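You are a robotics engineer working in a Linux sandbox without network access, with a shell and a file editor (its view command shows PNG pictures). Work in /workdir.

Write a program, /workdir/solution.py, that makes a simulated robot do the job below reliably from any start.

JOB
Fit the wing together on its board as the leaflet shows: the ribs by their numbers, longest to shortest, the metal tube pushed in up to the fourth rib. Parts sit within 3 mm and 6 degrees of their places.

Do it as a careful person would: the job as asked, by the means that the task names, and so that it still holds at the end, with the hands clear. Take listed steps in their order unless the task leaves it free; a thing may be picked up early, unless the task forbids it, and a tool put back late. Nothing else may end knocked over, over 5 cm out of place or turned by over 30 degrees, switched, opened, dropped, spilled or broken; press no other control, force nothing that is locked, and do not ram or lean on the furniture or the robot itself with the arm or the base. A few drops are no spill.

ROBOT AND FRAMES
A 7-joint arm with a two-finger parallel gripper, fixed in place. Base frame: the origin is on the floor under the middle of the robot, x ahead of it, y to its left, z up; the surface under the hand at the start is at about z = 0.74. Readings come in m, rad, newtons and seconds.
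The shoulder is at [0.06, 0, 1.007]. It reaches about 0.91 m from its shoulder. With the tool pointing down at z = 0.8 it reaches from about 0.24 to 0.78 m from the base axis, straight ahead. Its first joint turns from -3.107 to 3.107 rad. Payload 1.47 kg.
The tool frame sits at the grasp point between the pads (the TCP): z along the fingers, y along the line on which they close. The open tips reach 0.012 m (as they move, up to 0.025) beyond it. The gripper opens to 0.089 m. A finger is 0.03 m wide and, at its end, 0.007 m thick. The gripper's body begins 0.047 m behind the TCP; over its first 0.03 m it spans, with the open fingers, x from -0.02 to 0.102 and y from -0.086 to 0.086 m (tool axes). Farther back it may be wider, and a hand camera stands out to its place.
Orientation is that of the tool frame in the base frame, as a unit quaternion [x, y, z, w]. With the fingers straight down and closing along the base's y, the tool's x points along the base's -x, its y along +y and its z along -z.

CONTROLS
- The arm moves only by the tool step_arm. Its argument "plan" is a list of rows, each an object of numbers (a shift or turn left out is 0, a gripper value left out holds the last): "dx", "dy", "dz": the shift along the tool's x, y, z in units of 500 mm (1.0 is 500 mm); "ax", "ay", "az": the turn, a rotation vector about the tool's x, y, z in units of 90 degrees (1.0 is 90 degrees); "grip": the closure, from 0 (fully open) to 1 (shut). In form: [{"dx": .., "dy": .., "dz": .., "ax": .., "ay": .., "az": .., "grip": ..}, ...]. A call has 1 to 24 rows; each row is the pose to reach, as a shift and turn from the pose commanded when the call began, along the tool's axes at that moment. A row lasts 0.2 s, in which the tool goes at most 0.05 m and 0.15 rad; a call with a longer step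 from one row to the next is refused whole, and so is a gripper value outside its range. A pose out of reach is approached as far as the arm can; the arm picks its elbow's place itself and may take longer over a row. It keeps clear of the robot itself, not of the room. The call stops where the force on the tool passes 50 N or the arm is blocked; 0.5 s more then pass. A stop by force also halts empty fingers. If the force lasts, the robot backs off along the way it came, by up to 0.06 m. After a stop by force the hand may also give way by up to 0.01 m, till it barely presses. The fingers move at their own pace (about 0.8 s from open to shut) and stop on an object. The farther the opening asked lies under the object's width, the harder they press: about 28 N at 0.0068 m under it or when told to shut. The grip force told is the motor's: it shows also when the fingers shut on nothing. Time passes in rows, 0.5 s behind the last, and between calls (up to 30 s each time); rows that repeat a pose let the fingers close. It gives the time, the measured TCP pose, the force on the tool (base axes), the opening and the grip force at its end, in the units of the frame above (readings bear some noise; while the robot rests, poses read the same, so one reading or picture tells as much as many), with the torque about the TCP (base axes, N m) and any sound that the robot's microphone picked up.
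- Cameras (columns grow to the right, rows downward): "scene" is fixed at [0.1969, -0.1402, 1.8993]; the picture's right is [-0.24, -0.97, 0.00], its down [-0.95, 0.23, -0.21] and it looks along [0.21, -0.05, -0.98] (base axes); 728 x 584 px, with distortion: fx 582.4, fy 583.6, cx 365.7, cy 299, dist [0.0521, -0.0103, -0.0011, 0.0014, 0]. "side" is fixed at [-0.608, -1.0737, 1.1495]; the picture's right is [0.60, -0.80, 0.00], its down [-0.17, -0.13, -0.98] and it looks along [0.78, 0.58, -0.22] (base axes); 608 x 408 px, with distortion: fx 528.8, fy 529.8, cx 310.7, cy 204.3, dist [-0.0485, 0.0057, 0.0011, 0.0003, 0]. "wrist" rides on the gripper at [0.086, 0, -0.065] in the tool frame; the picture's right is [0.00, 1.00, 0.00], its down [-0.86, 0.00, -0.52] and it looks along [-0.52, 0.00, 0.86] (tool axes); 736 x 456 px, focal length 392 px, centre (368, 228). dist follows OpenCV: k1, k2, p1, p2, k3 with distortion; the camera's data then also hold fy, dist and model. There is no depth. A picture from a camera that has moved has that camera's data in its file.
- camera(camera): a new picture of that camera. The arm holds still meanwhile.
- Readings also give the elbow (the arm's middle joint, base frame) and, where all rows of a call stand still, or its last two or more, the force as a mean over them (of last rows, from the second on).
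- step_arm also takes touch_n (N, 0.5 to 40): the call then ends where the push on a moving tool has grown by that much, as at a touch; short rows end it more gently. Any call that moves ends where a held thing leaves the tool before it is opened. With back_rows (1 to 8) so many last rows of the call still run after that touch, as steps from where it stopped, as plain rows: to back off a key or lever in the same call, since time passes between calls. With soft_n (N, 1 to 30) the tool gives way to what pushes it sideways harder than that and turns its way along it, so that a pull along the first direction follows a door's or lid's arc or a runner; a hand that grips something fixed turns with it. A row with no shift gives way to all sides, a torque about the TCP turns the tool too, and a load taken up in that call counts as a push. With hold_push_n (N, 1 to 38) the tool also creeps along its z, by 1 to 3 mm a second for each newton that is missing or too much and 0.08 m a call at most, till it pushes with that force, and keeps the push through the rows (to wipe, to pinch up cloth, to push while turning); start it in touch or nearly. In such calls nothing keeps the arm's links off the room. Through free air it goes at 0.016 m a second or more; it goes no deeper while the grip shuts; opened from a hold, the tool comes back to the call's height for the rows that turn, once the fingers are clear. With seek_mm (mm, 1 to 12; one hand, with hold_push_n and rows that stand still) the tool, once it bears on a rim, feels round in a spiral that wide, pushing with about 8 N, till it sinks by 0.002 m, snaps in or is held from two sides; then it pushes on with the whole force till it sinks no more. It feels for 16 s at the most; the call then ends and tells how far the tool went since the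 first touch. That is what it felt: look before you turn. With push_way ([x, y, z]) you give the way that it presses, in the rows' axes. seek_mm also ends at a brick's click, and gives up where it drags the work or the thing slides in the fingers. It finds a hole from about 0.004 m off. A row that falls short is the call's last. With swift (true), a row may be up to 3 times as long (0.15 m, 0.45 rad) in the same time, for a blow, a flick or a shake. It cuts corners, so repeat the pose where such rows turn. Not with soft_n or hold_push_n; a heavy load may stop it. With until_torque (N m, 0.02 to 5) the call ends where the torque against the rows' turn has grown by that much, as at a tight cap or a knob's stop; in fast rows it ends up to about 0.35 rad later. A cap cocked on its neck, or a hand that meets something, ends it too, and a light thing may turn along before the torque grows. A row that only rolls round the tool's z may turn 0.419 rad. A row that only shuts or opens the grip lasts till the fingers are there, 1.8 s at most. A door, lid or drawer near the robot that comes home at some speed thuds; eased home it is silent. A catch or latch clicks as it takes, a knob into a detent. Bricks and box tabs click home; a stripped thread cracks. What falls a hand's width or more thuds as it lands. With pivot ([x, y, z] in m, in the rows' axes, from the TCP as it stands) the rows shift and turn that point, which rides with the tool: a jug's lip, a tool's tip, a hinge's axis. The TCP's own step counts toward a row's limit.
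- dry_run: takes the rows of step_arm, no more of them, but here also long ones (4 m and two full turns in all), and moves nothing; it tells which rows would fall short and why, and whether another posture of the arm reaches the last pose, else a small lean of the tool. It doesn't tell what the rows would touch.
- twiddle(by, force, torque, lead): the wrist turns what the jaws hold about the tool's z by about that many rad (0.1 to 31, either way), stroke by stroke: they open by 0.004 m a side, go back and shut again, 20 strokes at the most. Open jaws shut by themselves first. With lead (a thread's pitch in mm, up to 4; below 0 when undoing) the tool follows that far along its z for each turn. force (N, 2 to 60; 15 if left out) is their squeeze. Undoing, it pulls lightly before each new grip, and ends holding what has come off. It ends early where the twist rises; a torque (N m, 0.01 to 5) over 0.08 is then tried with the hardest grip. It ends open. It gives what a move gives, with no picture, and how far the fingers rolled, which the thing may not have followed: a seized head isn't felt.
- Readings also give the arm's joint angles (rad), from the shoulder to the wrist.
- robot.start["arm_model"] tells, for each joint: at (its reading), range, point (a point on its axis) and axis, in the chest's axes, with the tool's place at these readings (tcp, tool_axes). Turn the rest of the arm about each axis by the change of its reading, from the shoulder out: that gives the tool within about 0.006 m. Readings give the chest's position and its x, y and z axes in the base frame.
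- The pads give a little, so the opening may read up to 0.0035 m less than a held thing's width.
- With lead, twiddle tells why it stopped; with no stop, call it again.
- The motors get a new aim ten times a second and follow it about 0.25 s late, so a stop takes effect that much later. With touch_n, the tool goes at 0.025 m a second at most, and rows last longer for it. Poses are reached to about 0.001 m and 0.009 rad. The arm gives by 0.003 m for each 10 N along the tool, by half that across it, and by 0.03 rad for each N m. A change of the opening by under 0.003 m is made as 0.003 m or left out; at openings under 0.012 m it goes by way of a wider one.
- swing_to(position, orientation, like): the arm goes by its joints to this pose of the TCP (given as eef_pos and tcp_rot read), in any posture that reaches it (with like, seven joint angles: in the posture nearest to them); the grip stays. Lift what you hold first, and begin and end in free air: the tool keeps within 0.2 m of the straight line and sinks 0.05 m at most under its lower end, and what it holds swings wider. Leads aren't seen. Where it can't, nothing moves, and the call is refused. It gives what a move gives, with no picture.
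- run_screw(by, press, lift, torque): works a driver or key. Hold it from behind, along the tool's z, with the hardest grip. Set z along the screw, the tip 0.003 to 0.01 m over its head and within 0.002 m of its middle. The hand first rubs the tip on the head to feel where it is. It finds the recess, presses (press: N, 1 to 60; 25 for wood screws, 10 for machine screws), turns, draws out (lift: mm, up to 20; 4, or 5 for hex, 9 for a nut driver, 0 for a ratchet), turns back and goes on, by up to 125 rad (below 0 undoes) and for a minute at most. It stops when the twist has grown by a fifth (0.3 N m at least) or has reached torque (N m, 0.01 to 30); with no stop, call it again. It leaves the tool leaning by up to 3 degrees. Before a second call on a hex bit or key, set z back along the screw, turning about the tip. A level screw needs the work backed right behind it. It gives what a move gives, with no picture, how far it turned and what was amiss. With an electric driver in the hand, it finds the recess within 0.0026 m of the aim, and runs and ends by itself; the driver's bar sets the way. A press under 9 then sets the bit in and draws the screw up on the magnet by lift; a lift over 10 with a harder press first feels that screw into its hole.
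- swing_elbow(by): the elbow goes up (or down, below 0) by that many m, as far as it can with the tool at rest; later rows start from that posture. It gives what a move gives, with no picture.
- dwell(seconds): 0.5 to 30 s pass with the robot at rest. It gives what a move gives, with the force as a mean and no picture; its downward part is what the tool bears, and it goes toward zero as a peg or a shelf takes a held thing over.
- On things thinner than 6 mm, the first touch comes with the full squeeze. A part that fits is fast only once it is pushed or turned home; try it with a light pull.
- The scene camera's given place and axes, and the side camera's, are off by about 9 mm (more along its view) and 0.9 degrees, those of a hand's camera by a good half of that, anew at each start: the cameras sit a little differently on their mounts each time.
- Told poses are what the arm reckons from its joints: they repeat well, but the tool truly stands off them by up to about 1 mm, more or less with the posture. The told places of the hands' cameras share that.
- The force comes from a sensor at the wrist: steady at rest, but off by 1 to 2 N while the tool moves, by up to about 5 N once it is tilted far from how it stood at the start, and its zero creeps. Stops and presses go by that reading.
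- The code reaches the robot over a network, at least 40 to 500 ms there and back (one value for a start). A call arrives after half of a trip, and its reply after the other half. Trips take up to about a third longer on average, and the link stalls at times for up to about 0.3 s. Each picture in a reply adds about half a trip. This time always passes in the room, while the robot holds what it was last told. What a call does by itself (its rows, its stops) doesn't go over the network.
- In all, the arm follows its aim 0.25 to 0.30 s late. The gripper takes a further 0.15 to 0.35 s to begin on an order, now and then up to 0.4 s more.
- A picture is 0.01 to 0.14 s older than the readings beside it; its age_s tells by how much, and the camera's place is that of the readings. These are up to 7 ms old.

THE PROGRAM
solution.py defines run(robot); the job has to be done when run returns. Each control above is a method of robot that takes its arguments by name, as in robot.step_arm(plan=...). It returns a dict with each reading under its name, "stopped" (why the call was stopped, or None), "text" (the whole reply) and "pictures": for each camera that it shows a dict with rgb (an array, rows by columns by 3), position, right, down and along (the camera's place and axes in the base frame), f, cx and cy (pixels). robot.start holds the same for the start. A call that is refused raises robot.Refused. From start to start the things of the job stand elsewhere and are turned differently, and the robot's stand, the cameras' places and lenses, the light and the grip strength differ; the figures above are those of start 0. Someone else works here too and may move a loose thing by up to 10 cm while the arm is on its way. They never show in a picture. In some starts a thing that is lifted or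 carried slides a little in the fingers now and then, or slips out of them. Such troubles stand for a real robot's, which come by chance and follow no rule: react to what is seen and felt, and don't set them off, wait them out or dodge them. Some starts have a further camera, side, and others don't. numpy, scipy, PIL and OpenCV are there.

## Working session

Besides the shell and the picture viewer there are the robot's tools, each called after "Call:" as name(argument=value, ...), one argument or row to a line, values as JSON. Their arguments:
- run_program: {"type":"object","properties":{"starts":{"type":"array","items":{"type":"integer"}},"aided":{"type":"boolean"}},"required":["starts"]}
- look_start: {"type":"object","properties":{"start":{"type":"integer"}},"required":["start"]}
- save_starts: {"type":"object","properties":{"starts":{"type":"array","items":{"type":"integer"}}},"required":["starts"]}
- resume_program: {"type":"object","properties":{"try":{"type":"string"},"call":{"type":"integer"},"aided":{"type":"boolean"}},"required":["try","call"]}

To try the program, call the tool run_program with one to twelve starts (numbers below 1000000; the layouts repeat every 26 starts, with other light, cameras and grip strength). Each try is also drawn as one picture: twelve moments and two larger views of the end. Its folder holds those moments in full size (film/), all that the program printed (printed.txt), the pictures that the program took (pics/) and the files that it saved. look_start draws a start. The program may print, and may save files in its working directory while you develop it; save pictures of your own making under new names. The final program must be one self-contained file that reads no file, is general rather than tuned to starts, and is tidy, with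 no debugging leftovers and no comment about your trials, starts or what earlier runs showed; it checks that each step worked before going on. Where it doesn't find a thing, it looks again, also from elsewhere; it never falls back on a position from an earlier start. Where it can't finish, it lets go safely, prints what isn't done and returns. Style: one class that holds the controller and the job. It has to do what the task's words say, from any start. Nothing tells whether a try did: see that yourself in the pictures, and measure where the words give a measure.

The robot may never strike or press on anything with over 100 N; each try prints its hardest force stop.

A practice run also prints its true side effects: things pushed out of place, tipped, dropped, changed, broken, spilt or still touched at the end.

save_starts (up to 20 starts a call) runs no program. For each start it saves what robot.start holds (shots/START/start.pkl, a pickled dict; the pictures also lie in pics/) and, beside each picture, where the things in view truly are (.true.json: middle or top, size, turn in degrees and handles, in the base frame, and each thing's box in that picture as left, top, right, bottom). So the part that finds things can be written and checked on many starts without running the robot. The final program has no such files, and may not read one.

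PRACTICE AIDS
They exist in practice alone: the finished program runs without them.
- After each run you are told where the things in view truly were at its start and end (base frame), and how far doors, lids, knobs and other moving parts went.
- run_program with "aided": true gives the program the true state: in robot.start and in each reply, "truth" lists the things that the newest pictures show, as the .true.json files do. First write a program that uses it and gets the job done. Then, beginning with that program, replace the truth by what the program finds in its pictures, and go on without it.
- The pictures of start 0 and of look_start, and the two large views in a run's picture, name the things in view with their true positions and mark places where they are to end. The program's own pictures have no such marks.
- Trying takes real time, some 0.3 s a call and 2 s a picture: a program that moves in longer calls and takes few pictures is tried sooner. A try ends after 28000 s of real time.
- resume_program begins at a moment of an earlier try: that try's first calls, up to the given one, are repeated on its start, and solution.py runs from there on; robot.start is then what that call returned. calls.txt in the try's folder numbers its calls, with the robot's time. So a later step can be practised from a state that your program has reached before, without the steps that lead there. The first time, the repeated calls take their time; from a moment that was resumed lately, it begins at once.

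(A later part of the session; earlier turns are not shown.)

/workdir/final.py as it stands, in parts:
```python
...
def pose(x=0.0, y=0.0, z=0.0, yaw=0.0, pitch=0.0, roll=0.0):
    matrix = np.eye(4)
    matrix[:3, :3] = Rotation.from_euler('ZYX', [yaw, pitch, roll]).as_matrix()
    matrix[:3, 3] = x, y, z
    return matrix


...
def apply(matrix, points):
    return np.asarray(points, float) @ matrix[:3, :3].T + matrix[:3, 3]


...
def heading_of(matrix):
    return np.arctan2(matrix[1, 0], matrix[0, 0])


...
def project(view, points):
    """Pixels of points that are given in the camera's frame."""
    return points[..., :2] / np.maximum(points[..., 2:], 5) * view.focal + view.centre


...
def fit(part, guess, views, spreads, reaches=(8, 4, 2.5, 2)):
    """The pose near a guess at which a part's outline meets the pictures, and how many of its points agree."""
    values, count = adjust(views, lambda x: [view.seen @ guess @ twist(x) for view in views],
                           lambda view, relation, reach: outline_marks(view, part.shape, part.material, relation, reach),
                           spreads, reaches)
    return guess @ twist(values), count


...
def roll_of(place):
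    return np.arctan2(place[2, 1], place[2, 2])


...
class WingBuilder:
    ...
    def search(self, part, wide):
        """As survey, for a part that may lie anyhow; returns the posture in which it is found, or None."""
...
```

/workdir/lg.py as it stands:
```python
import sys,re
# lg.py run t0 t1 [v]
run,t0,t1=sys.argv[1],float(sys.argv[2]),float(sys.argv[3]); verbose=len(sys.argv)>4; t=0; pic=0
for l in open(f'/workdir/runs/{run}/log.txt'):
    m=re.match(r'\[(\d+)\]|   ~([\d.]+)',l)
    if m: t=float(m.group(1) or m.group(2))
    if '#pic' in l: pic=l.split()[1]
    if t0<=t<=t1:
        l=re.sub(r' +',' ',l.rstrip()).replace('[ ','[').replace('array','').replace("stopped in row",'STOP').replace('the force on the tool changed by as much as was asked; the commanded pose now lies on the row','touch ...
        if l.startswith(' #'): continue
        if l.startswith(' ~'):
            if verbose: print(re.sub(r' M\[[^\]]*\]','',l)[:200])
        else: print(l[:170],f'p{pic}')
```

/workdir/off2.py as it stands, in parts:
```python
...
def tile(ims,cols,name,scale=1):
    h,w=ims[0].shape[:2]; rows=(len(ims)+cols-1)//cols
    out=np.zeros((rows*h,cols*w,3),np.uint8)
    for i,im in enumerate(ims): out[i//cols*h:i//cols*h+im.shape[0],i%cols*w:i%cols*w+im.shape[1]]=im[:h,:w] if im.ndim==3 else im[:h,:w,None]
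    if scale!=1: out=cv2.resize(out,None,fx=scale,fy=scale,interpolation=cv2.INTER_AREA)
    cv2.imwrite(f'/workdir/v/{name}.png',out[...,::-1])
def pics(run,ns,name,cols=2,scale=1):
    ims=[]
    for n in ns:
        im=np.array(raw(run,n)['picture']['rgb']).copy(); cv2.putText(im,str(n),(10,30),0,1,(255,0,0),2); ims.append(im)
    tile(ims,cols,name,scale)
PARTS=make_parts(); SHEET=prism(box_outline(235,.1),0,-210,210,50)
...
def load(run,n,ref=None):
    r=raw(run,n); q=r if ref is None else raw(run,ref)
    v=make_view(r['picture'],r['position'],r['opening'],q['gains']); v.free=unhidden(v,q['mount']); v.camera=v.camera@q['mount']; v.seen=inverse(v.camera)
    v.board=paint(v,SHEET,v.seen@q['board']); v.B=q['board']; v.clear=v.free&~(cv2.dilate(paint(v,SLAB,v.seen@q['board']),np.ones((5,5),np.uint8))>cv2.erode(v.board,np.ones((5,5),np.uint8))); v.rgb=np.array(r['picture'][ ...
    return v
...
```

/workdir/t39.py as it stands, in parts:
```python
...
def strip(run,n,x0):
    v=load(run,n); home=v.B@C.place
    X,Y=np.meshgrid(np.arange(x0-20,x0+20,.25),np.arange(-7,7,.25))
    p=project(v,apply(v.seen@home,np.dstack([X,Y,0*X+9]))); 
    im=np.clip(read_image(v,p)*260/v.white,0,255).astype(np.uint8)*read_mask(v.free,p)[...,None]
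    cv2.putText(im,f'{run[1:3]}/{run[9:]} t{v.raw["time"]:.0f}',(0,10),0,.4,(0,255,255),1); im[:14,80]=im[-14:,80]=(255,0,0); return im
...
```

View /workdir/v/a.png

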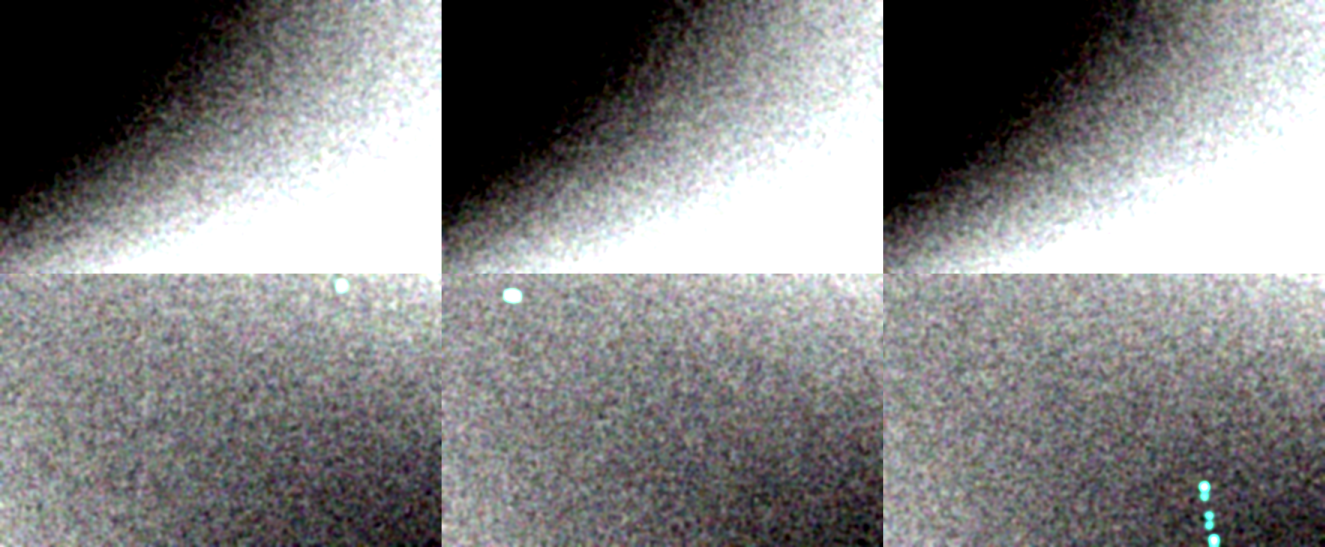

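```bash
cd /workdir && python - <<'EOF'
from off2 import *
pics('033_start107',[46,49,52,54,55,57,58,60,61],'a',3,0.8)
EOF
python lg.py 033_start107 480 565 v | cut -c1-230
```

```text
 ~480.6 at [412.2 325.6 790.1] h45 e[1.4 0. -3.2 1.4 -2.3 1.4] F[0.2, -0.8, 0.9] o4.1 g25.4 {5} STOP 14: touch's line, as far along as the tool got
[481] lowered [0.3 0. -0.4 1.4 -2.3 1.4] p51
 ~482.0 at [412.2 325.6 793.6] h45 e[0.1 0. 0.2 1.4 -2.3 1.4] F[0.5, -0.5, 0.2] o11.9 g0.0
 ~483.6 at [412.2 325.6 838.6] h45 e[-0.5 -0.1 -0.2 1.4 -2.3 1.4] F[0.1, -0.7, 0.1] o11.9 g0.1
 ~484.9 at [467.6 282. 865. ] h45 e[-0.4 -0.6 -0.2 2.6 -1.5 -1.5] F[-0.3, -0.2, 0.3] o88.8 g0.1
 ~486.4 at [467.6 282. 865. ] h45 e[0.3 0.4 -0.5 0.6 -2.3 1.1] F[0.0, 0.0, 0.3] o88.8 g0.1 swing
 ~487.4 at [467.6 282. 850. ] h45 e[0.1 -0.1 -0.4 -1.3 -3. 1. ] F[0.3, -0.4, -0.2] o88.8 g0.1
[489] board [-0.17 -0.29 0.14 -0.03 -0.19 -0.15] 333 p52
[489] inspected rib 6 [0. 0.1 0.2 -0. 1.2 1.8] 110 0.3 p52
[489] ===== rib 7 p52
[489] grip 0.0 [0. 0. 31.6] ypr[0. 0. 180.] [190.6 624.6 775.6] ypr[21.8 0. 180. ] 4.0 p52
 ~492.3 at [187.5 623.4 865. ] h22 e[-0.1 -0.2 -0.2 0. 0. 0.1] F[-0.2, -0.3, 0.1] o13.2 g0.1
 ~493.5 at [187.5 623.4 865. ] h22 e[-0.6 -0.3 -0.1 0. 0. 0.1] F[0.1, -0.4, 0.5] o13.2 g0.1 swing
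 ~494.6 at [187.5 623.4 837.5] h22 e[-0.7 0. 0.5 -2. -0.4 2.1] F[-0.2, -0.4, -0.1] o13.2 g0.0
[496] hover [-0.1 2.4 0.4 0. 0. -5.9] 42 p53
 ~497.4 at [189.6 626.8 803.9] h21 e[-0.2 0.4 0.7 -2. -0.4 -3.8] F[-0.1, -0.2, 0.0] o13.2 g0.0
 ~499.8 at [189.6 626.8 775.9] h21 e[0.3 -0. 0.2 0. 0. -3.8] F[-0.1, 0.0, 0.3] o13.2 g0.0 {5}
 ~501.1 at [189.6 626.8 775.9] h21 e[0.2 -0.1 0. 0. 0. 0.1] F[-0.1, -0.3, 0.1] o4.1 g25.2
 ~502.8 at [189.6 626.8 805.9] h21 e[-0.7 0. 0.2 0. 0. 0.1] F[0.0, -0.3, 0.1] o4.1 g25.3
 ~506.8 at [454.3 305.7 815.2] h45 e[-0.3 0.1 0.3 1.1 2.6 1.6] F[0.0, -0.1, 0.3] o4.1 g25.6
[508] board [0.21 -0.1 0.04 -0.02 -0.07 0.71] 215 p54
[508] in hand [0.41 0.08 -0. -0. 0. 0.8 ] 49 p54
 ~509.5 at [454.2 305.2 808.3] h45 e[-0.6 -0.8 0.1 1.2 2.6 -0.3] F[-0.3, -0.5, 0.4] o4.1 g26.0
 ~512.2 at [454.2 305.2 788.3] h45 e[0.3 -0.3 -12. 1.2 2.6 -0.3] F[0.0, -0.1, 0.5] o4.1 g26.0 {5} STOP 10: touch's line, as far along as the tool got
[512] lowered [0.3 -0.3 -9. 1.2 2.6 -0.3] p54
 ~513.4 at [454.7 305.7 808.3] h45 e[0.1 -0.4 -0.1 3. 3.4 -0.3] F[-0.1, -0.2, 0.1] o4.1 g25.9
 ~517.0 at [454.7 305.7 788.3] h45 e[0.7 -0. -4.9 4.4 10.5 -0.3] F[0.0, -0.2, 0.5] o4.1 g26.0 {5} STOP 14: touch's line, as far along as the tool got
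[517] lowered [0.7 -0. -1.9 4.4 10.5 -0.3] p54
 ~518.4 at [454.7 305.7 793.2] h45 e[-0.5 -0.4 -0.2 -4.4 0.3 -0.3] F[0.2, -0.3, 0.1] o11.9 g0.0
 ~520.0 at [454.7 305.7 838.2] h45 e[0.1 -0.4 -0.4 -4.4 0.3 -0.3] F[0.2, -0.1, 0.0] o11.9 g0.1
 ~521.9 at [499.4 251.6 865. ] h45 e[-0.2 0.2 -0.1 -2.3 -5.7 -0.4] F[0.1, -0.3, 0.3] o88.3 g0.0
 ~523.2 at [499.4 251.6 865. ] h45 e[-0.1 0.3 -0.2 -0.4 -4.8 -1.1] F[0.0, -0.1, 0.3] o88.3 g0.0 swing
 ~524.3 at [499.4 251.6 850. ] h45 e[-0.3 -0.2 -0. -0.5 -4.9 1.6] F[-0.2, -0.6, 0.1] o88.3 g0.1
[526] board [-0.27 0.09 0.12 0.02 -0.1 -1.32] 278 p55
[526] inspected rib 7 [-0. -0.3 0.7 -0. -8.2 0.1] 116 1.2 p55
[526] ===== rib 8 p55
[526] grip 0.06 [-6. 0. 31.6] ypr[0. 0. 180.] [165.9 670.8 775.6] ypr[21.7 0. -180. ] 4.0 p55
 ~529.3 at [168.4 671.8 865. ] h22 e[-0.1 0.5 -0.1 -6.6 2.8 0. ] F[0.4, -0.4, 0.3] o12.7 g0.0
 ~530.5 at [168.4 671.8 865. ] h22 e[-0. -0.2 0.3 -2. -0.4 2. ] F[-0.1, -0.1, 0.0] o12.7 g0.1 swing
 ~532.3 at [168.4 671.8 836.7] h22 e[0.6 -0. -1. -2. -0.4 2. ] F[0.1, 0.1, 0.3] o12.7 g0.1
[534] hover [-0. 2.2 0.4 0. 0. -3.3] 33 p56
 ~535.1 at [165.1 672.8 804. ] h21 e[-0.2 0. 0.2 -5.9 -1.1 -3.3] F[-0.1, -0.6, -0.9] o12.7 g0.1
 ~537.5 at [165.1 672.8 776. ] h21 e[0.6 -0.3 -0.8 -2. -0.4 -1.4] F[0.2, -0.3, 0.2] o12.7 g0.1 {5}
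 ~540.0 at [165.1 672.8 776. ] h21 e[0. -0.3 -1. -0. 0. -1.4] F[0.4, -0.1, 1.7] o4.1 g25.3
 ~541.5 at [165.1 672.8 806. ] h21 e[-0.2 0. -0.1 -2. -0.4 -1.4] F[0.0, -0.3, 0.0] o4.1 g25.6
 ~546.3 at [481.9 271.2 816.3] h45 e[0.3 0.4 -0. 4.5 -0.3 3.6] F[-0.1, 0.1, 0.1] o4.1 g25.8
[548] board [0.1 0.14 0.11 0.06 -0.11 0.18] 163 p57
[548] in hand [-0.62 -0.01 -0. -0. 0. 0.36] 58 p57
 ~549.0 at [482.5 271.7 809.4] h45 e[-0.4 -0. 0.1 4.6 -0.4 3.5] F[-0.1, -0.1, 0.1] o4.1 g25.9
 ~552.6 at [482.5 271.7 789.4] h45 e[0.2 0.3 -3.8 4.6 -0.4 3.5] F[0.0, -0.1, 0.8] o4.1 g25.9 {5} STOP 14: touch's line, as far along as the tool got
[553] lowered [0.2 0.3 -0.8 4.6 -0.4 3.5] p57
 ~554.0 at [482.5 271.7 793.2] h45 e[0.2 0.3 0. 4.6 -0.4 0.8] F[-0.1, -0.2, 0.5] o11.9 g0.1
 ~555.7 at [482.5 271.7 838.2] h45 e[0.2 0.3 0.1 4.6 -0.4 3.5] F[0.0, -0.2, 0.3] o11.9 g0.1
 ~557.6 at [531.2 221.5 865. ] h45 e[-0.2 -0.4 0.5 -1.6 3.3 0.2] F[0.1, -0.4, 0.4] o88.8 g0.0
 ~558.9 at [531.2 221.5 865. ] h45 e[-0.4 0.4 -0.1 -0.4 -4.9 0.2] F[0.0, -0.4, 0.2] o88.8 g0.0 swing
 ~559.9 at [531.2 221.5 850. ] h45 e[-0. 0.6 0.4 -0.1 -0.4 0.3] F[-0.2, -0.4, 0.5] o88.8 g0.0
[561] board [-0.11 0.13 0.07 0.02 -0.06 -0.12] 212 p58
[561] inspected rib 8 [-0. -0.4 0.5 -0. -0.4 -1.4] 122 0.7 p58
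[561] ===== leading edge p58
 ~563.7 at [461.3 465.8 897.5] h43 e[0.1 -0.4 -0.4 2.7 0. 0.5] F[0.2, 0.0, 0.8] o88.8 g0.1
 ~565.0 at [461.3 465.8 897.5] h43 e[-0.3 -0.1 -0.2 2.7 0. 0.5] F[0.0, 0.1, 0.2] o88.8 g0.0 swing
```

View /workdir/v/a.png

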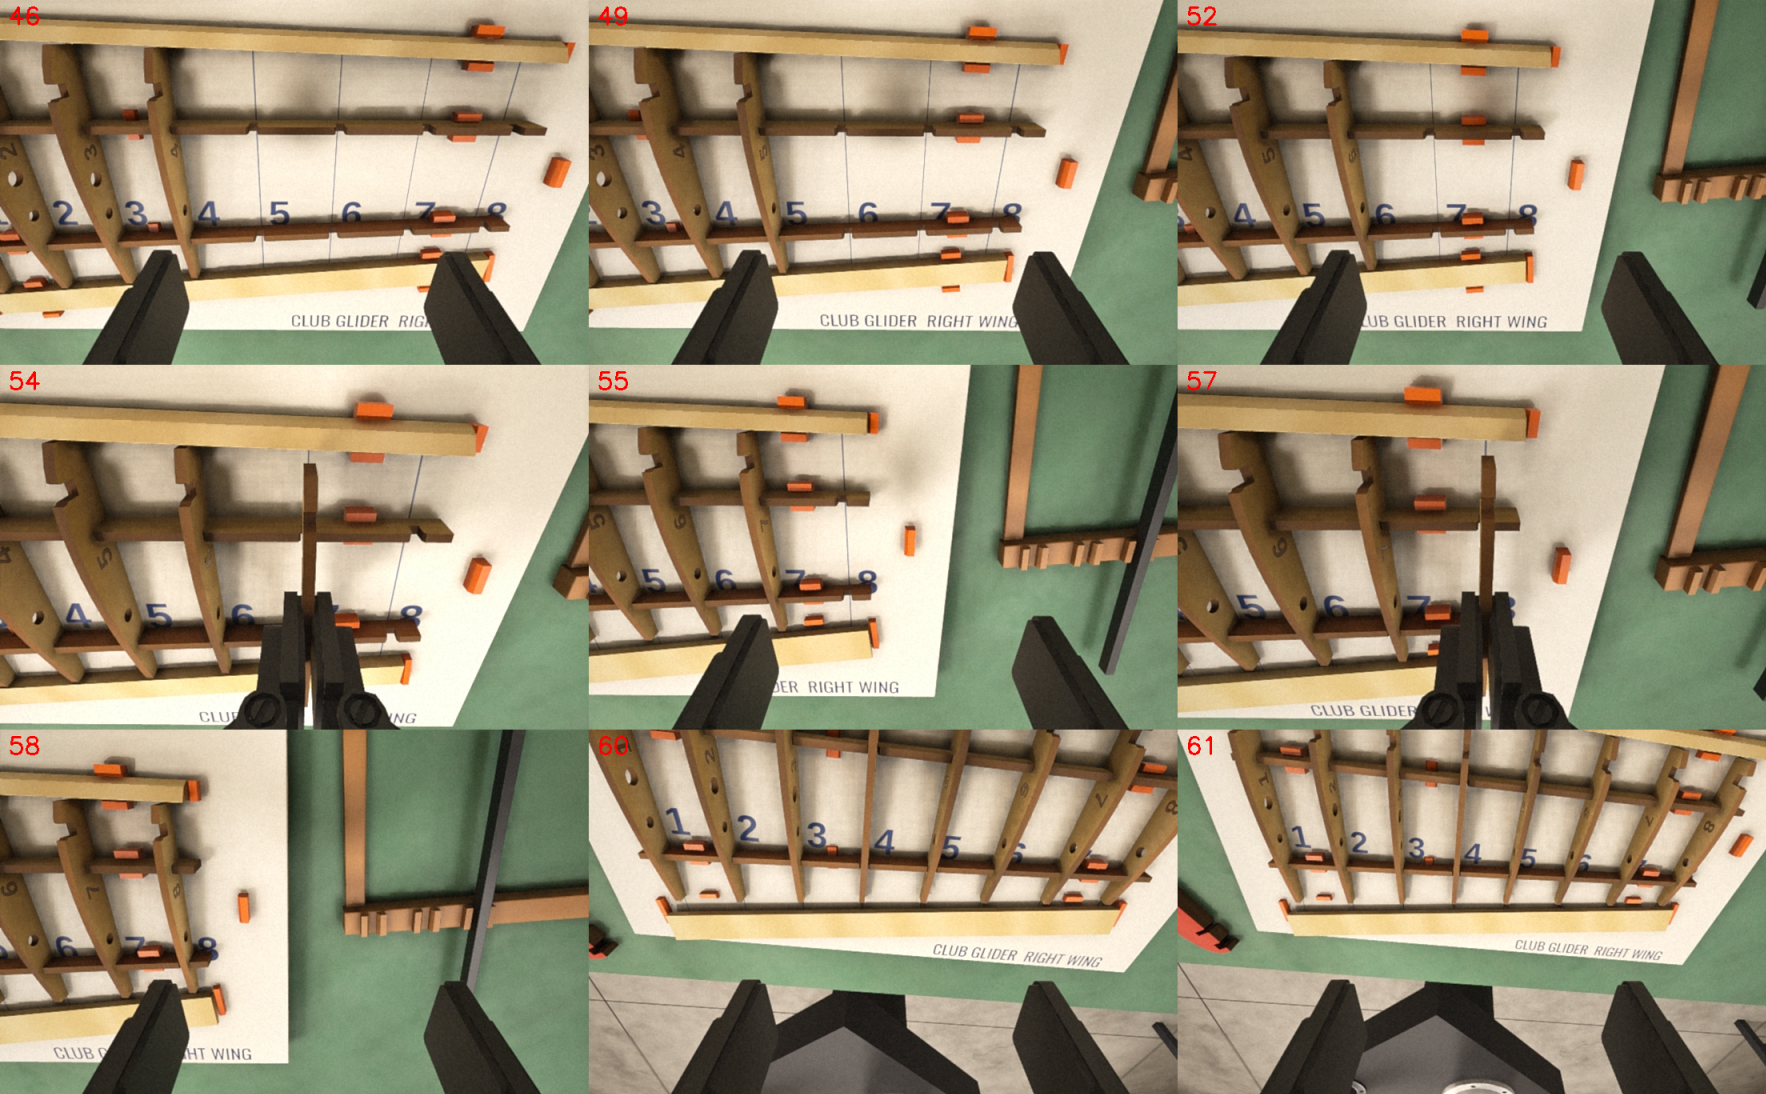

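```bash
cd /workdir && grep -l "left its place" runs/*/printed.txt | while read f; do echo $f $(grep "left its place" $f | tr '\n' ';'); done; python - <<'EOF'
import glob,re,numpy as np,collections
rows=[]
for f in sorted(glob.glob('/workdir/runs/0[23]*/log.txt')):
    part=None;seq=[]
    for l in open(f):
        if '=====' in l:
            if seq and part.startswith('rib'): rows.append((f.split('/')[-2],part,seq))
            part=l.split('===== ')[1].strip(); seq=[]
        m=re.search(r'lowered \[(.*)\]',l)
        if m: seq.append([float(x) for x in m.group(1).split()])
print(len(rows))
h=np.array([-s[0][2] for _,_,s in rows])
print(np.histogram(h,bins=[-3,-1,0,1,2,3,4,5,6,7,8,9,10,12,20,50]))
for r,p,s in rows:
    if -s[0][2]>6.2 and len(s)<5: print(r,p,[(x[0],-x[2]) for x in s])
EOF
python lg.py 033_start107 577 760 v | cut -c1-200 | grep -v swing
```

```text
runs/025_start31/printed.txt carbon spar: it has left its place;
runs/025_start34/printed.txt carbon spar: it has left its place;
runs/025_start35/printed.txt carbon spar: it has left its place;
runs/025_start36/printed.txt carbon spar: it has left its place;
runs/025_start37/printed.txt carbon spar: it has left its place;
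runs/025_start38/printed.txt carbon spar: it has left its place;
runs/025_start39/printed.txt carbon spar: it has left its place;
runs/025_start57/printed.txt carbon spar: it has left its place;
runs/025_start62/printed.txt carbon spar: it has left its place;
runs/029_start4/printed.txt tip block: it has left its place;
runs/032_start70/printed.txt trailing edge: it has left its place;
runs/032_start72/printed.txt trailing edge: it has left its place;
runs/033_start106/printed.txt trailing edge: it has left its place;
runs/033_start107/printed.txt trailing edge: it has left its place;
638
(array([  9,  86, 429,  11,  14,  14,  20,  14,   5,   8,   4,   5,   5,
        12,   1]), array([-3, -1,  0,  1,  2,  3,  4,  5,  6,  7,  8,  9, 10, 12, 20, 50]))
020_start59 rib 7 [(1.1, 9.6), (0.6, 3.8)]
020_start76 rib 6 [(0.5, 7.1), (0.4, 3.0)]
025_start35 rib 3 [(0.6, 9.7)]
025_start36 rib 6 [(0.8, 7.0), (0.5, 1.4)]
025_start36 rib 8 [(0.1, 7.8), (0.3, 1.0)]
025_start37 rib 6 [(-0.0, 7.0), (0.2, 0.7)]
025_start42 rib 6 [(3.1, 6.5), (2.5, 7.0), (0.6, 0.8)]
026_start12 rib 2 [(0.6, 9.8)]
030_start43 rib 3 [(2.0, 6.7)]
030_start45 rib 8 [(0.5, 8.0), (0.2, 1.2)]
030_start49 rib 5 [(0.7, 9.3)]
030_start49 rib 5 [(1.3, 17.7)]
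030_start5 rib 5 [(0.1, 8.5)]
030_start5 rib 7 [(0.7, 7.8), (0.1, 1.0)]
031_start50 rib 7 [(0.3, 17.6)]
031_start54 rib 7 [(0.3, 11.7)]
031_start54 rib 7 [(0.6, 17.3)]
031_start54 rib 8 [(0.6, 13.6)]
031_start54 rib 8 [(0.4, 14.3)]
031_start54 rib 8 [(0.5, 13.9)]
031_start54 rib 8 [(0.1, 10.6)]
031_start54 rib 8 [(0.2, 14.0)]
031_start54 rib 8 [(0.6, 14.1)]
031_start54 rib 8 [(0.1, 13.6)]
031_start60 rib 7 [(0.4, 11.0), (0.6, 4.4)]
031_start65 rib 8 [(0.1, 8.0), (-0.0, 0.4)]
032_start72 rib 1 [(1.1, 11.7)]
032_start79 rib 7 [(0.9, 8.9), (0.5, 5.8)]
033_start107 rib 7 [(0.3, 9.0), (0.7, 1.9)]
[577] board [-0.02 -0.3 0.05 -0.05 -0.01 0.25] 399 p61
[577] inspected trailing edge [0. -0.1 8.7 -0. -11.8 0.1] 42 10.7 p61
[577] ===== trailing edge p61
 ~579.7 at [292.5 293.2 1069.9] h52 e[-0.1 0. 0. 1.9 0.4 3.4] F[0.3, -0.3, 0.6] o88.8 g0.1
 ~581.9 at [292.5 293.2 1069.9] h52 e[-0.3 -0.1 -0.1 1.1 2.1 3.1] F[0.3, -0.9, 0.4] o88.8 g0.1
[583] guesses [(1.98, ([317., 316.]))] p62
 ~586.5 at [347.8 361.6 891.5] h51 e[0.7 0.4 0.1 1.4 3.3 -0.8] F[0.2, -0.1, 0.5] o88.8 g0.1
 ~588.9 at [347.8 361.6 891.5] h51 e[0. 0. 0.2 1.4 3.3 -0.8] F[-0.4, 0.0, 0.1] o88.8 g0.1
 ~592.0 at [310.8 316.3 918.5] h52 e[-1. 0.1 0.5 -0. 0.6 1.3] F[0.0, -0.5, 0.5] o88.8 g0.0
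 ~594.8 at [310.8 316.3 918.5] h52 e[0.2 -0. 0.3 -0.4 2.5 -1.5] F[0.2, -0.5, 0.7] o88.8 g0.1
[596] identified trailing edge 0 [313.1 318.6 762.7] ypr[141.9 -0.4 -0.3] 0.73 p64
[596] grip 0.0 [0. 0. 23.8] ypr[0. 0. 180.] [313.2 318.6 786.4] ypr[141.9 0. 180. ] 22.0 p64
 ~601.1 at [315.8 316.5 865. ] h142 e[-0.2 -0. 0.3 3.2 3.1 0.9] F[-0.3, -0.2, 0.2] o31.3 g0.0
 ~603.7 at [315.8 316.5 842.7] h142 e[-0.2 -0. -0.2 1.9 -0.7 0.9] F[-0.1, -0.1, 0.2] o31.3 g0.1
[605] hover [-0. -1. 0. -0. 0. -2.7] 103 p65
 ~606.3 at [313.7 319.4 814.4] h142 e[0. -0.4 -0.1 2.5 1.2 0.2] F[-0.3, -0.1, 0.4] o31.3 g0.0
 ~608.7 at [313.7 319.4 786.4] h142 e[-0. 0.1 0. 0. 0. 0.2] F[-0.2, -0.3, 0.2] o31.3 g0.0 {5}
 ~610.2 at [313.7 319.4 786.4] h142 e[0. 0.1 -0.1 0.7 1.9 0.2] F[0.0, -0.2, 0.5] o23.2 g27.1
 ~611.9 at [313.7 319.4 816.4] h142 e[-0.1 0.1 -0.1 0.7 1.9 0.2] F[-0.3, -0.4, 0.2] o23.2 g27.7
 ~617.5 at [317.4 324.5 807.5] h-39 e[0.3 -0.3 0.1 0. -1.9 -2.9] F[-0.1, -0.3, 0.2] o23.2 g27.7
[619] board [0.39 0.53 -0.02 0. -0.01 0.14] 31 p66
[619] in hand [-0. -1.07 0. -0. 0. -0.16] 39 p66
 ~620.1 at [318.1 325.4 800.5] h-39 e[0. 0.4 0.3 0. -1.9 -2.7] F[-0.2, 0.1, 0.3] o23.2 g27.9
 ~623.2 at [318.1 325.4 780.5] h-39 e[0.2 0. -6.9 0. -1.9 -2.7] F[-0.4, -0.2, 0.4] o23.2 g27.9 {5} STOP 12: touch's line, as far along as the tool got
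[623] lowered [0.2 0. -3.9 0. -1.9 -2.7] p66
 ~624.6 at [318.6 324.9 800.5] h-39 e[-0.6 0. -0. 0. -1.9 -2.7] F[-0.3, -0.2, 0.3] o23.2 g27.6
 ~627.9 at [318.6 324.9 780.5] h-39 e[-0. -0.2 -6.7 0. -1.9 -2.7] F[-0.2, -0.3, 0.5] o23.2 g28.2 {5} STOP 13: touch's line, as far along as the tool got
[628] lowered [-0. -0.2 -3.7 0. -1.9 -2.7] p66
 ~629.3 at [317.5 325.8 800.5] h-39 e[-0.2 -0.1 -0.8 0. -1.9 -2.7] F[-0.3, 0.0, 0.3] o23.2 g28.0
 ~632.4 at [317.5 325.8 780.5] h-39 e[0.4 -0.6 -7.2 0.5 -6.3 -2.7] F[0.0, -0.6, 1.2] o23.2 g28.0 {5} STOP 12: touch's line, as far along as the tool got
[632] lowered [0.4 -0.6 -4.2 0.5 -6.3 -2.7] p66
 ~633.8 at [318.1 325.4 800.5] h-39 e[-0.3 -0.1 -0.4 0. -1.9 -2.7] F[-0.4, -0.1, 0.2] o23.2 g27.5
 ~637.2 at [318.1 325.4 780.5] h-39 e[-0. -0.3 -5.9 0.7 -0. -2.7] F[-0.5, 0.0, 1.4] o23.2 g27.7 {5} STOP 13: touch's line, as far along as the tool got
[637] lowered [-0. -0.3 -2.9 0.7 -0. -2.7] p66
 ~638.6 at [319.1 324.5 800.5] h-39 e[0. -0.2 0.4 0. -1.9 -2.7] F[-0.4, 0.0, 0.4] o23.2 g27.9
 ~642.0 at [319.1 324.5 780.5] h-39 e[-0.5 -0.1 -6. 0.7 -0. -2.7] F[-1.0, -0.1, 1.5] o23.2 g28.1 {5} STOP 13: touch's line, as far along as the tool got
[642] lowered [-0.5 -0.1 -3. 0.7 -0. -2.7] p66
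 ~643.4 at [317. 326.3 800.5] h-39 e[-0.1 -0.3 -0.3 0. -1.9 -2.7] F[-0.4, -0.1, 0.5] o23.2 g27.6
 ~646.4 at [317. 326.3 780.5] h-39 e[0.7 -0.3 -7.8 -0.1 -8.2 -2.7] F[0.0, -0.7, 1.2] o23.2 g28.0 {5} STOP 11: touch's line, as far along as the tool got
[646] lowered [0.7 -0.3 -4.8 -0.1 -8.2 -2.7] p66
 ~647.7 at [320.1 323.7 800.5] h-39 e[-0.5 0.2 -0.4 -1.2 0.7 -2.7] F[-0.4, 0.1, 0.3] o23.2 g27.7
 ~650.9 at [320.1 323.7 780.5] h-39 e[-0.2 -0.2 -7.4 -3.6 5.8 -0.2] F[-0.8, -0.5, 1.6] o23.2 g27.8 {5} STOP 12: touch's line, as far along as the tool got
[651] lowered [-0.2 -0.2 -4.4 -3.6 5.8 -0.2] p66
 ~652.3 at [316. 327. 800.5] h-39 e[0.1 -0. -0. 0. -1.9 -0.9] F[-0.3, -0.2, 0.1] o23.2 g28.3
 ~655.2 at [316. 327. 780.5] h-39 e[0.2 -0.4 -8.2 -2.7 -9.4 -2.7] F[-0.3, -0.2, 1.1] o23.2 g27.7 {5} STOP 11: touch's line, as far along as the tool got
[655] lowered [0.2 -0.4 -5.2 -2.7 -9.4 -2.7] p66
 ~656.5 at [318.1 325.4 800.5] h-39 e[-0.4 -0. -0.5 -3.8 -0.5 -2.7] F[-0.4, -0.3, 0.2] o23.2 g28.4
 ~660.0 at [318.1 325.4 780.5] h-39 e[0.1 -0.1 -5.1 -3.8 -0.5 -2.7] F[-0.5, -0.5, 0.8] o23.2 g27.8 {5} STOP 14: touch's line, as far along as the tool got
[660] lowered [0.1 -0.1 -2.1 -3.8 -0.5 -2.7] p66
 ~661.4 at [318.1 325.4 785.6] h-39 e[0.1 -0.3 0. -3.8 -0.5 -2.7] F[-0.5, 0.0, 0.4] o31.6 g0.1
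 ~663.0 at [318.1 325.4 830.6] h-39 e[-0.2 0.4 0.3 -3.8 -0.5 -2.7] F[-0.6, -0.2, 0.2] o31.6 g0.1
 ~666.3 at [347.8 361.6 894.5] h51 e[0.2 -0.2 -0.3 -3.3 -1.1 -3.3] F[-0.2, -0.1, 0.1] o88.3 g0.1
 ~668.4 at [347.8 361.6 894.5] h51 e[-0.2 -0.2 -0. -3.1 -1.1 1.2] F[-0.5, -0.1, 0.4] o88.3 g0.1
[670] board [-0.13 -0.04 0.32 -0.2 0. -0.03] 294 p67
[670] inspected trailing edge [-0. 0.3 4. -0. 0.9 -0.1] 214 4.1 p67
 ~671.2 at [362.9 380.2 926.5] h51 e[-0.2 0.3 0.1 -1.3 -0.2 1.1] F[-0.3, -0.1, 0.4] o88.3 g0.0
 ~673.1 at [362.9 380.2 926.5] h51 e[-0.3 0.3 0.3 -3.1 -1.1 1.2] F[-0.4, -0.4, 0.4] o88.3 g0.0
[674] board [0.35 0.07 0.25 -0.12 -0.06 0.37] 381 p68
[674] inspected trailing edge [-0. 0.2 3.9 -0. 0.3 0.3] 235 4.0 p68
[674] TROUBLE trailing edge it does not sit in its place p68
 ~675.8 at [362.9 380.2 926.5] h51 e[-0.3 0.3 0.3 -3.1 -1.1 1.2] F[-0.1, -0.3, 0.4] o88.3 g0.1
 ~677.4 at [362.9 380.2 971.5] h51 e[-0.4 0.1 -0.2 -1.3 -0.2 1.1] F[-0.6, -0.4, 0.2] o88.3 g0.0
[677] ===== trailing edge p68
 ~679.4 at [292.5 293.2 1069.9] h52 e[-0.7 -0.4 0.1 1.4 -0.4 -1.4] F[-0.1, -0.7, 0.6] o88.3 g0.0
 ~681.6 at [292.5 293.2 1069.9] h52 e[-0.6 0.2 0. -0.4 -1.3 -1.9] F[0.2, -0.8, 0.5] o88.3 g0.0
[683] guesses [(1.93, ([322., 323.]))] p69
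 ~686.3 at [347.8 361.6 891.5] h51 e[0.4 0.3 -0.2 0.4 0.7 -0.8] F[-0.8, -0.3, 0.7] o88.3 g0.1
 ~688.6 at [347.8 361.6 891.5] h51 e[-0.4 -0. 0.5 1.3 -1.2 -0.8] F[-0.4, -0.2, 0.6] o88.3 g0.0
 ~691.8 at [310.8 316.3 918.5] h52 e[-0.3 0.4 0.3 3.1 4.2 -0.9] F[-0.1, -0.5, 0.5] o88.3 g0.0
 ~694.6 at [310.8 316.3 918.5] h52 e[0.5 0.1 -0.4 -1.5 -0.4 -0.8] F[-0.3, -0.7, 0.4] o88.3 g0.1
[696] identified trailing edge 0 [317.5 325.3 764.2] ypr[-39.4 0. -0.2] 0.72 p71
[696] grip 0.0 [0. 0. 23.8] ypr[0. 0. 180.] [317.5 325.3 788. ] ypr[-39.4 0. 180. ] 22.0 p71
 ~701.0 at [314.9 327.4 865. ] h-39 e[0.1 -0.3 -0.5 3.8 -1.3 1.7] F[0.1, -0.3, 0.5] o30.8 g0.0
 ~704.6 at [314.9 327.4 844.2] h-39 e[-0.1 0.4 0.1 1.2 -2.6 -0.2] F[-0.5, -0.3, 0.3] o30.8 g0.0
[706] hover [0. -0.3 -0. 0. -0. -1.3] 168 p72
 ~707.4 at [317.3 325. 816. ] h-39 e[0. 0.2 -0. 1.2 -2.6 -1.5] F[-0.4, -0.3, 0.7] o30.8 g0.0
 ~709.8 at [317.3 325. 788. ] h-39 e[-0.1 -0.3 0.4 1.2 -2.6 -1.5] F[-0.2, -0.2, 0.5] o30.8 g0.0 {5}
 ~711.8 at [317.3 325. 788. ] h-39 e[-0. -1.9 -4.7 6.3 -0.1 -1.5] F[-0.4, -0.2, 1.3] o0.0 g22.7 STOP 1: the held thing left the tool; the commanded pose is now the measured one
[712] TROUBLE trailing edge the fingers did not get round it p72
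 ~713.2 at [318.5 326.5 792.7] h-39 e[-0.1 0.1 0.7 0. 0. 0. ] F[-0.3, 0.1, 0.2] o11.9 g0.1
 ~714.8 at [318.5 326.5 837.7] h-39 e[-0.1 0.5 0.6 1.9 -0.7 0. ] F[-0.4, 0.0, 0.6] o11.9 g0.0
[715] ===== trailing edge p72
 ~718.6 at [292.6 293.9 1069.9] h52 e[-0.8 -0.1 0.9 0.6 4.1 1. ] F[-0.1, -0.5, 0.5] o88.8 g0.1
 ~721.1 at [292.6 293.9 1069.9] h52 e[-0. -0.5 0.1 -1.7 3.5 2.2] F[0.0, -0.7, 0.6] o88.8 g0.1
[722] guesses [(1.85, ([319., 337.]))] p73
 ~725.9 at [347.9 362.3 896. ] h51 e[0.8 -0.4 -0.4 -0.6 -2.1 -3.3] F[-0.2, 0.7, 0.2] o88.8 g0.0
 ~728.2 at [347.9 362.3 896. ] h51 e[0.4 -0.1 -0.1 -0.5 -2. -0.6] F[-0.6, 0.0, 0.3] o88.8 g0.1
 ~731.4 at [310.9 317. 923. ] h52 e[-0.4 -0.2 0.2 2. 1.6 -0.3] F[-0.2, -0.5, 0.5] o88.8 g0.0
 ~734.2 at [310.9 317. 923. ] h52 e[0.2 0.5 -0.4 -2.2 -2.9 -2.9] F[-0.3, -0.6, 0.4] o88.8 g0.1
[735] identified trailing edge 0 [323.7 333.7 763.6] ypr[-39.6 0. -0.4] 0.73 p75
[735] grip 1.18 [-83.8 -0. 25.9] ypr[180. -9.7 180. ] [259.2 387.1 789.6] ypr[140.4 -9.7 180. ] 22.0 p75
 ~740.3 at [271.1 377.2 865. ] h140 e[0.4 -0.1 0.3 2.2 1.5 -0.8] F[-0.7, 0.2, 0.2] o27.5 g0.0
 ~743.0 at [271.1 377.2 842. ] h140 e[0.4 0.1 -0.1 3.9 1. 1.9] F[-0.7, -0.3, 0.4] o27.5 g0.0
[744] hover [-0. 0. -0. 0. -0. 0.5] 87 p76
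 ~745.6 at [259.1 387. 817.6] h140 e[0.3 -0. 0.5 3.8 1. 2.4] F[-0.7, -0.4, 0.4] o27.5 g0.1
 ~748.0 at [259.1 387. 789.6] h140 e[-0.7 0.2 -0.1 1.9 1.6 2.3] F[-0.5, -0.2, 0.7] o27.5 g0.0 {5}
 ~749.4 at [259.1 387. 789.6] h140 e[-0.6 0.1 -0.4 2.1 1.7 0.4] F[-0.8, -0.6, 1.6] o21.6 g28.0
 ~751.0 at [259.1 387. 819.6] h140 e[0.4 -0.1 -0.2 1.9 1.6 2.3] F[-0.9, -0.1, 0.4] o21.6 g27.6
 ~752.2 at [253.3 377.2 810. ] h141 e[-0.8 -0. 0.1 1.5 -0.1 4.7] F[-0.5, -0.3, 0.6] o21.6 g28.4
[753] board [-0.36 1.72 0.01 -0. 0.01 -0.72] 25 p77
[753] in hand [-0. -0.96 -0. 0. 0. -0.96] 33 p77
 ~754.8 at [254.8 379.4 803. ] h141 e[0.4 0.6 0.1 1.5 -0.1 5. ] F[-0.7, -0.3, 0.2] o21.6 g27.4
 ~757.2 at [254.8 379.4 783. ] h141 e[2. 0.5 -11.6 1.5 -0.1 5. ] F[-0.5, -0.1, 0.9] o21.6 g28.1 {5} STOP 8: touch's line, as far along as the tool got
[757] lowered [1.5 0.5 -8.6 1.5 -0.1 5. ] p77
 ~758.4 at [255.4 379. 803. ] h141 e[-0.4 0.2 0.1 1.5 -0.1 5. ] F[-0.5, -0.2, 0.4] o21.6 g27.4
```

```bash
cd /workdir && cat > t63.py <<'EOF'
from off2 import *
import sys
run='033_start107'
TE=PARTS[3]
ims=[]
for ns,(x,y,z,yaw) in (((62,63,64),(313.1,318.6,762.7,141.9)),((69,70,71),(317.5,325.3,764.2,-39.4))):
    wide,close,above=[load(run,n) for n in ns]
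    for turn in (0,np.pi):
        for roll in (5,200):
            start=pose(x,y,z,np.radians(yaw)+turn)
            place,count=fit(TE,start,[above,close],[4,3,4,roll,40,20],(14,14,8,4,2.5,2))
            print(ns,round(np.degrees(heading_of(place))),roll,place[:3,3].round(1),np.degrees(roll_of(place)).round(1),count,[fit(TE,place,[v],[.01]*6,(2,))[1] for v in (above,close)])
    for v in (close,above):
        c=project(v,apply(v.seen,(x,y,z))).astype(int)
        ims.append(cv2.resize(v.rgb[max(0,c[1]-70):c[1]+70,max(0,c[0]-150):c[0]+150],(900,420),interpolation=cv2.INTER_CUBIC))
tile(ims,2,'a')
EOF
python t63.py
```

```text
(62, 63, 64) 142 5 [313.  318.7 762.6] -0.2 418 [217, 203]
(62, 63, 64) 142 200 [313.2 319.3 763.3] -5.3 440 [189, 255]
(62, 63, 64) -38 5 [312.4 319.1 765.3] -0.3 374 [275, 99]
(62, 63, 64) -38 200 [313.5 317.9 765. ] -9.9 525 [274, 252]
(69, 70, 71) -39 5 [317.7 325.1 764.2] -0.2 445 [226, 221]
(69, 70, 71) -39 200 [317.5 325.3 764.2] -0.7 447 [226, 219]
(69, 70, 71) 141 5 [317.2 325.  759.7] 0.3 374 [224, 146]
(69, 70, 71) 141 200 [317.9 326.2 762.4] -13.8 372 [157, 216]
```

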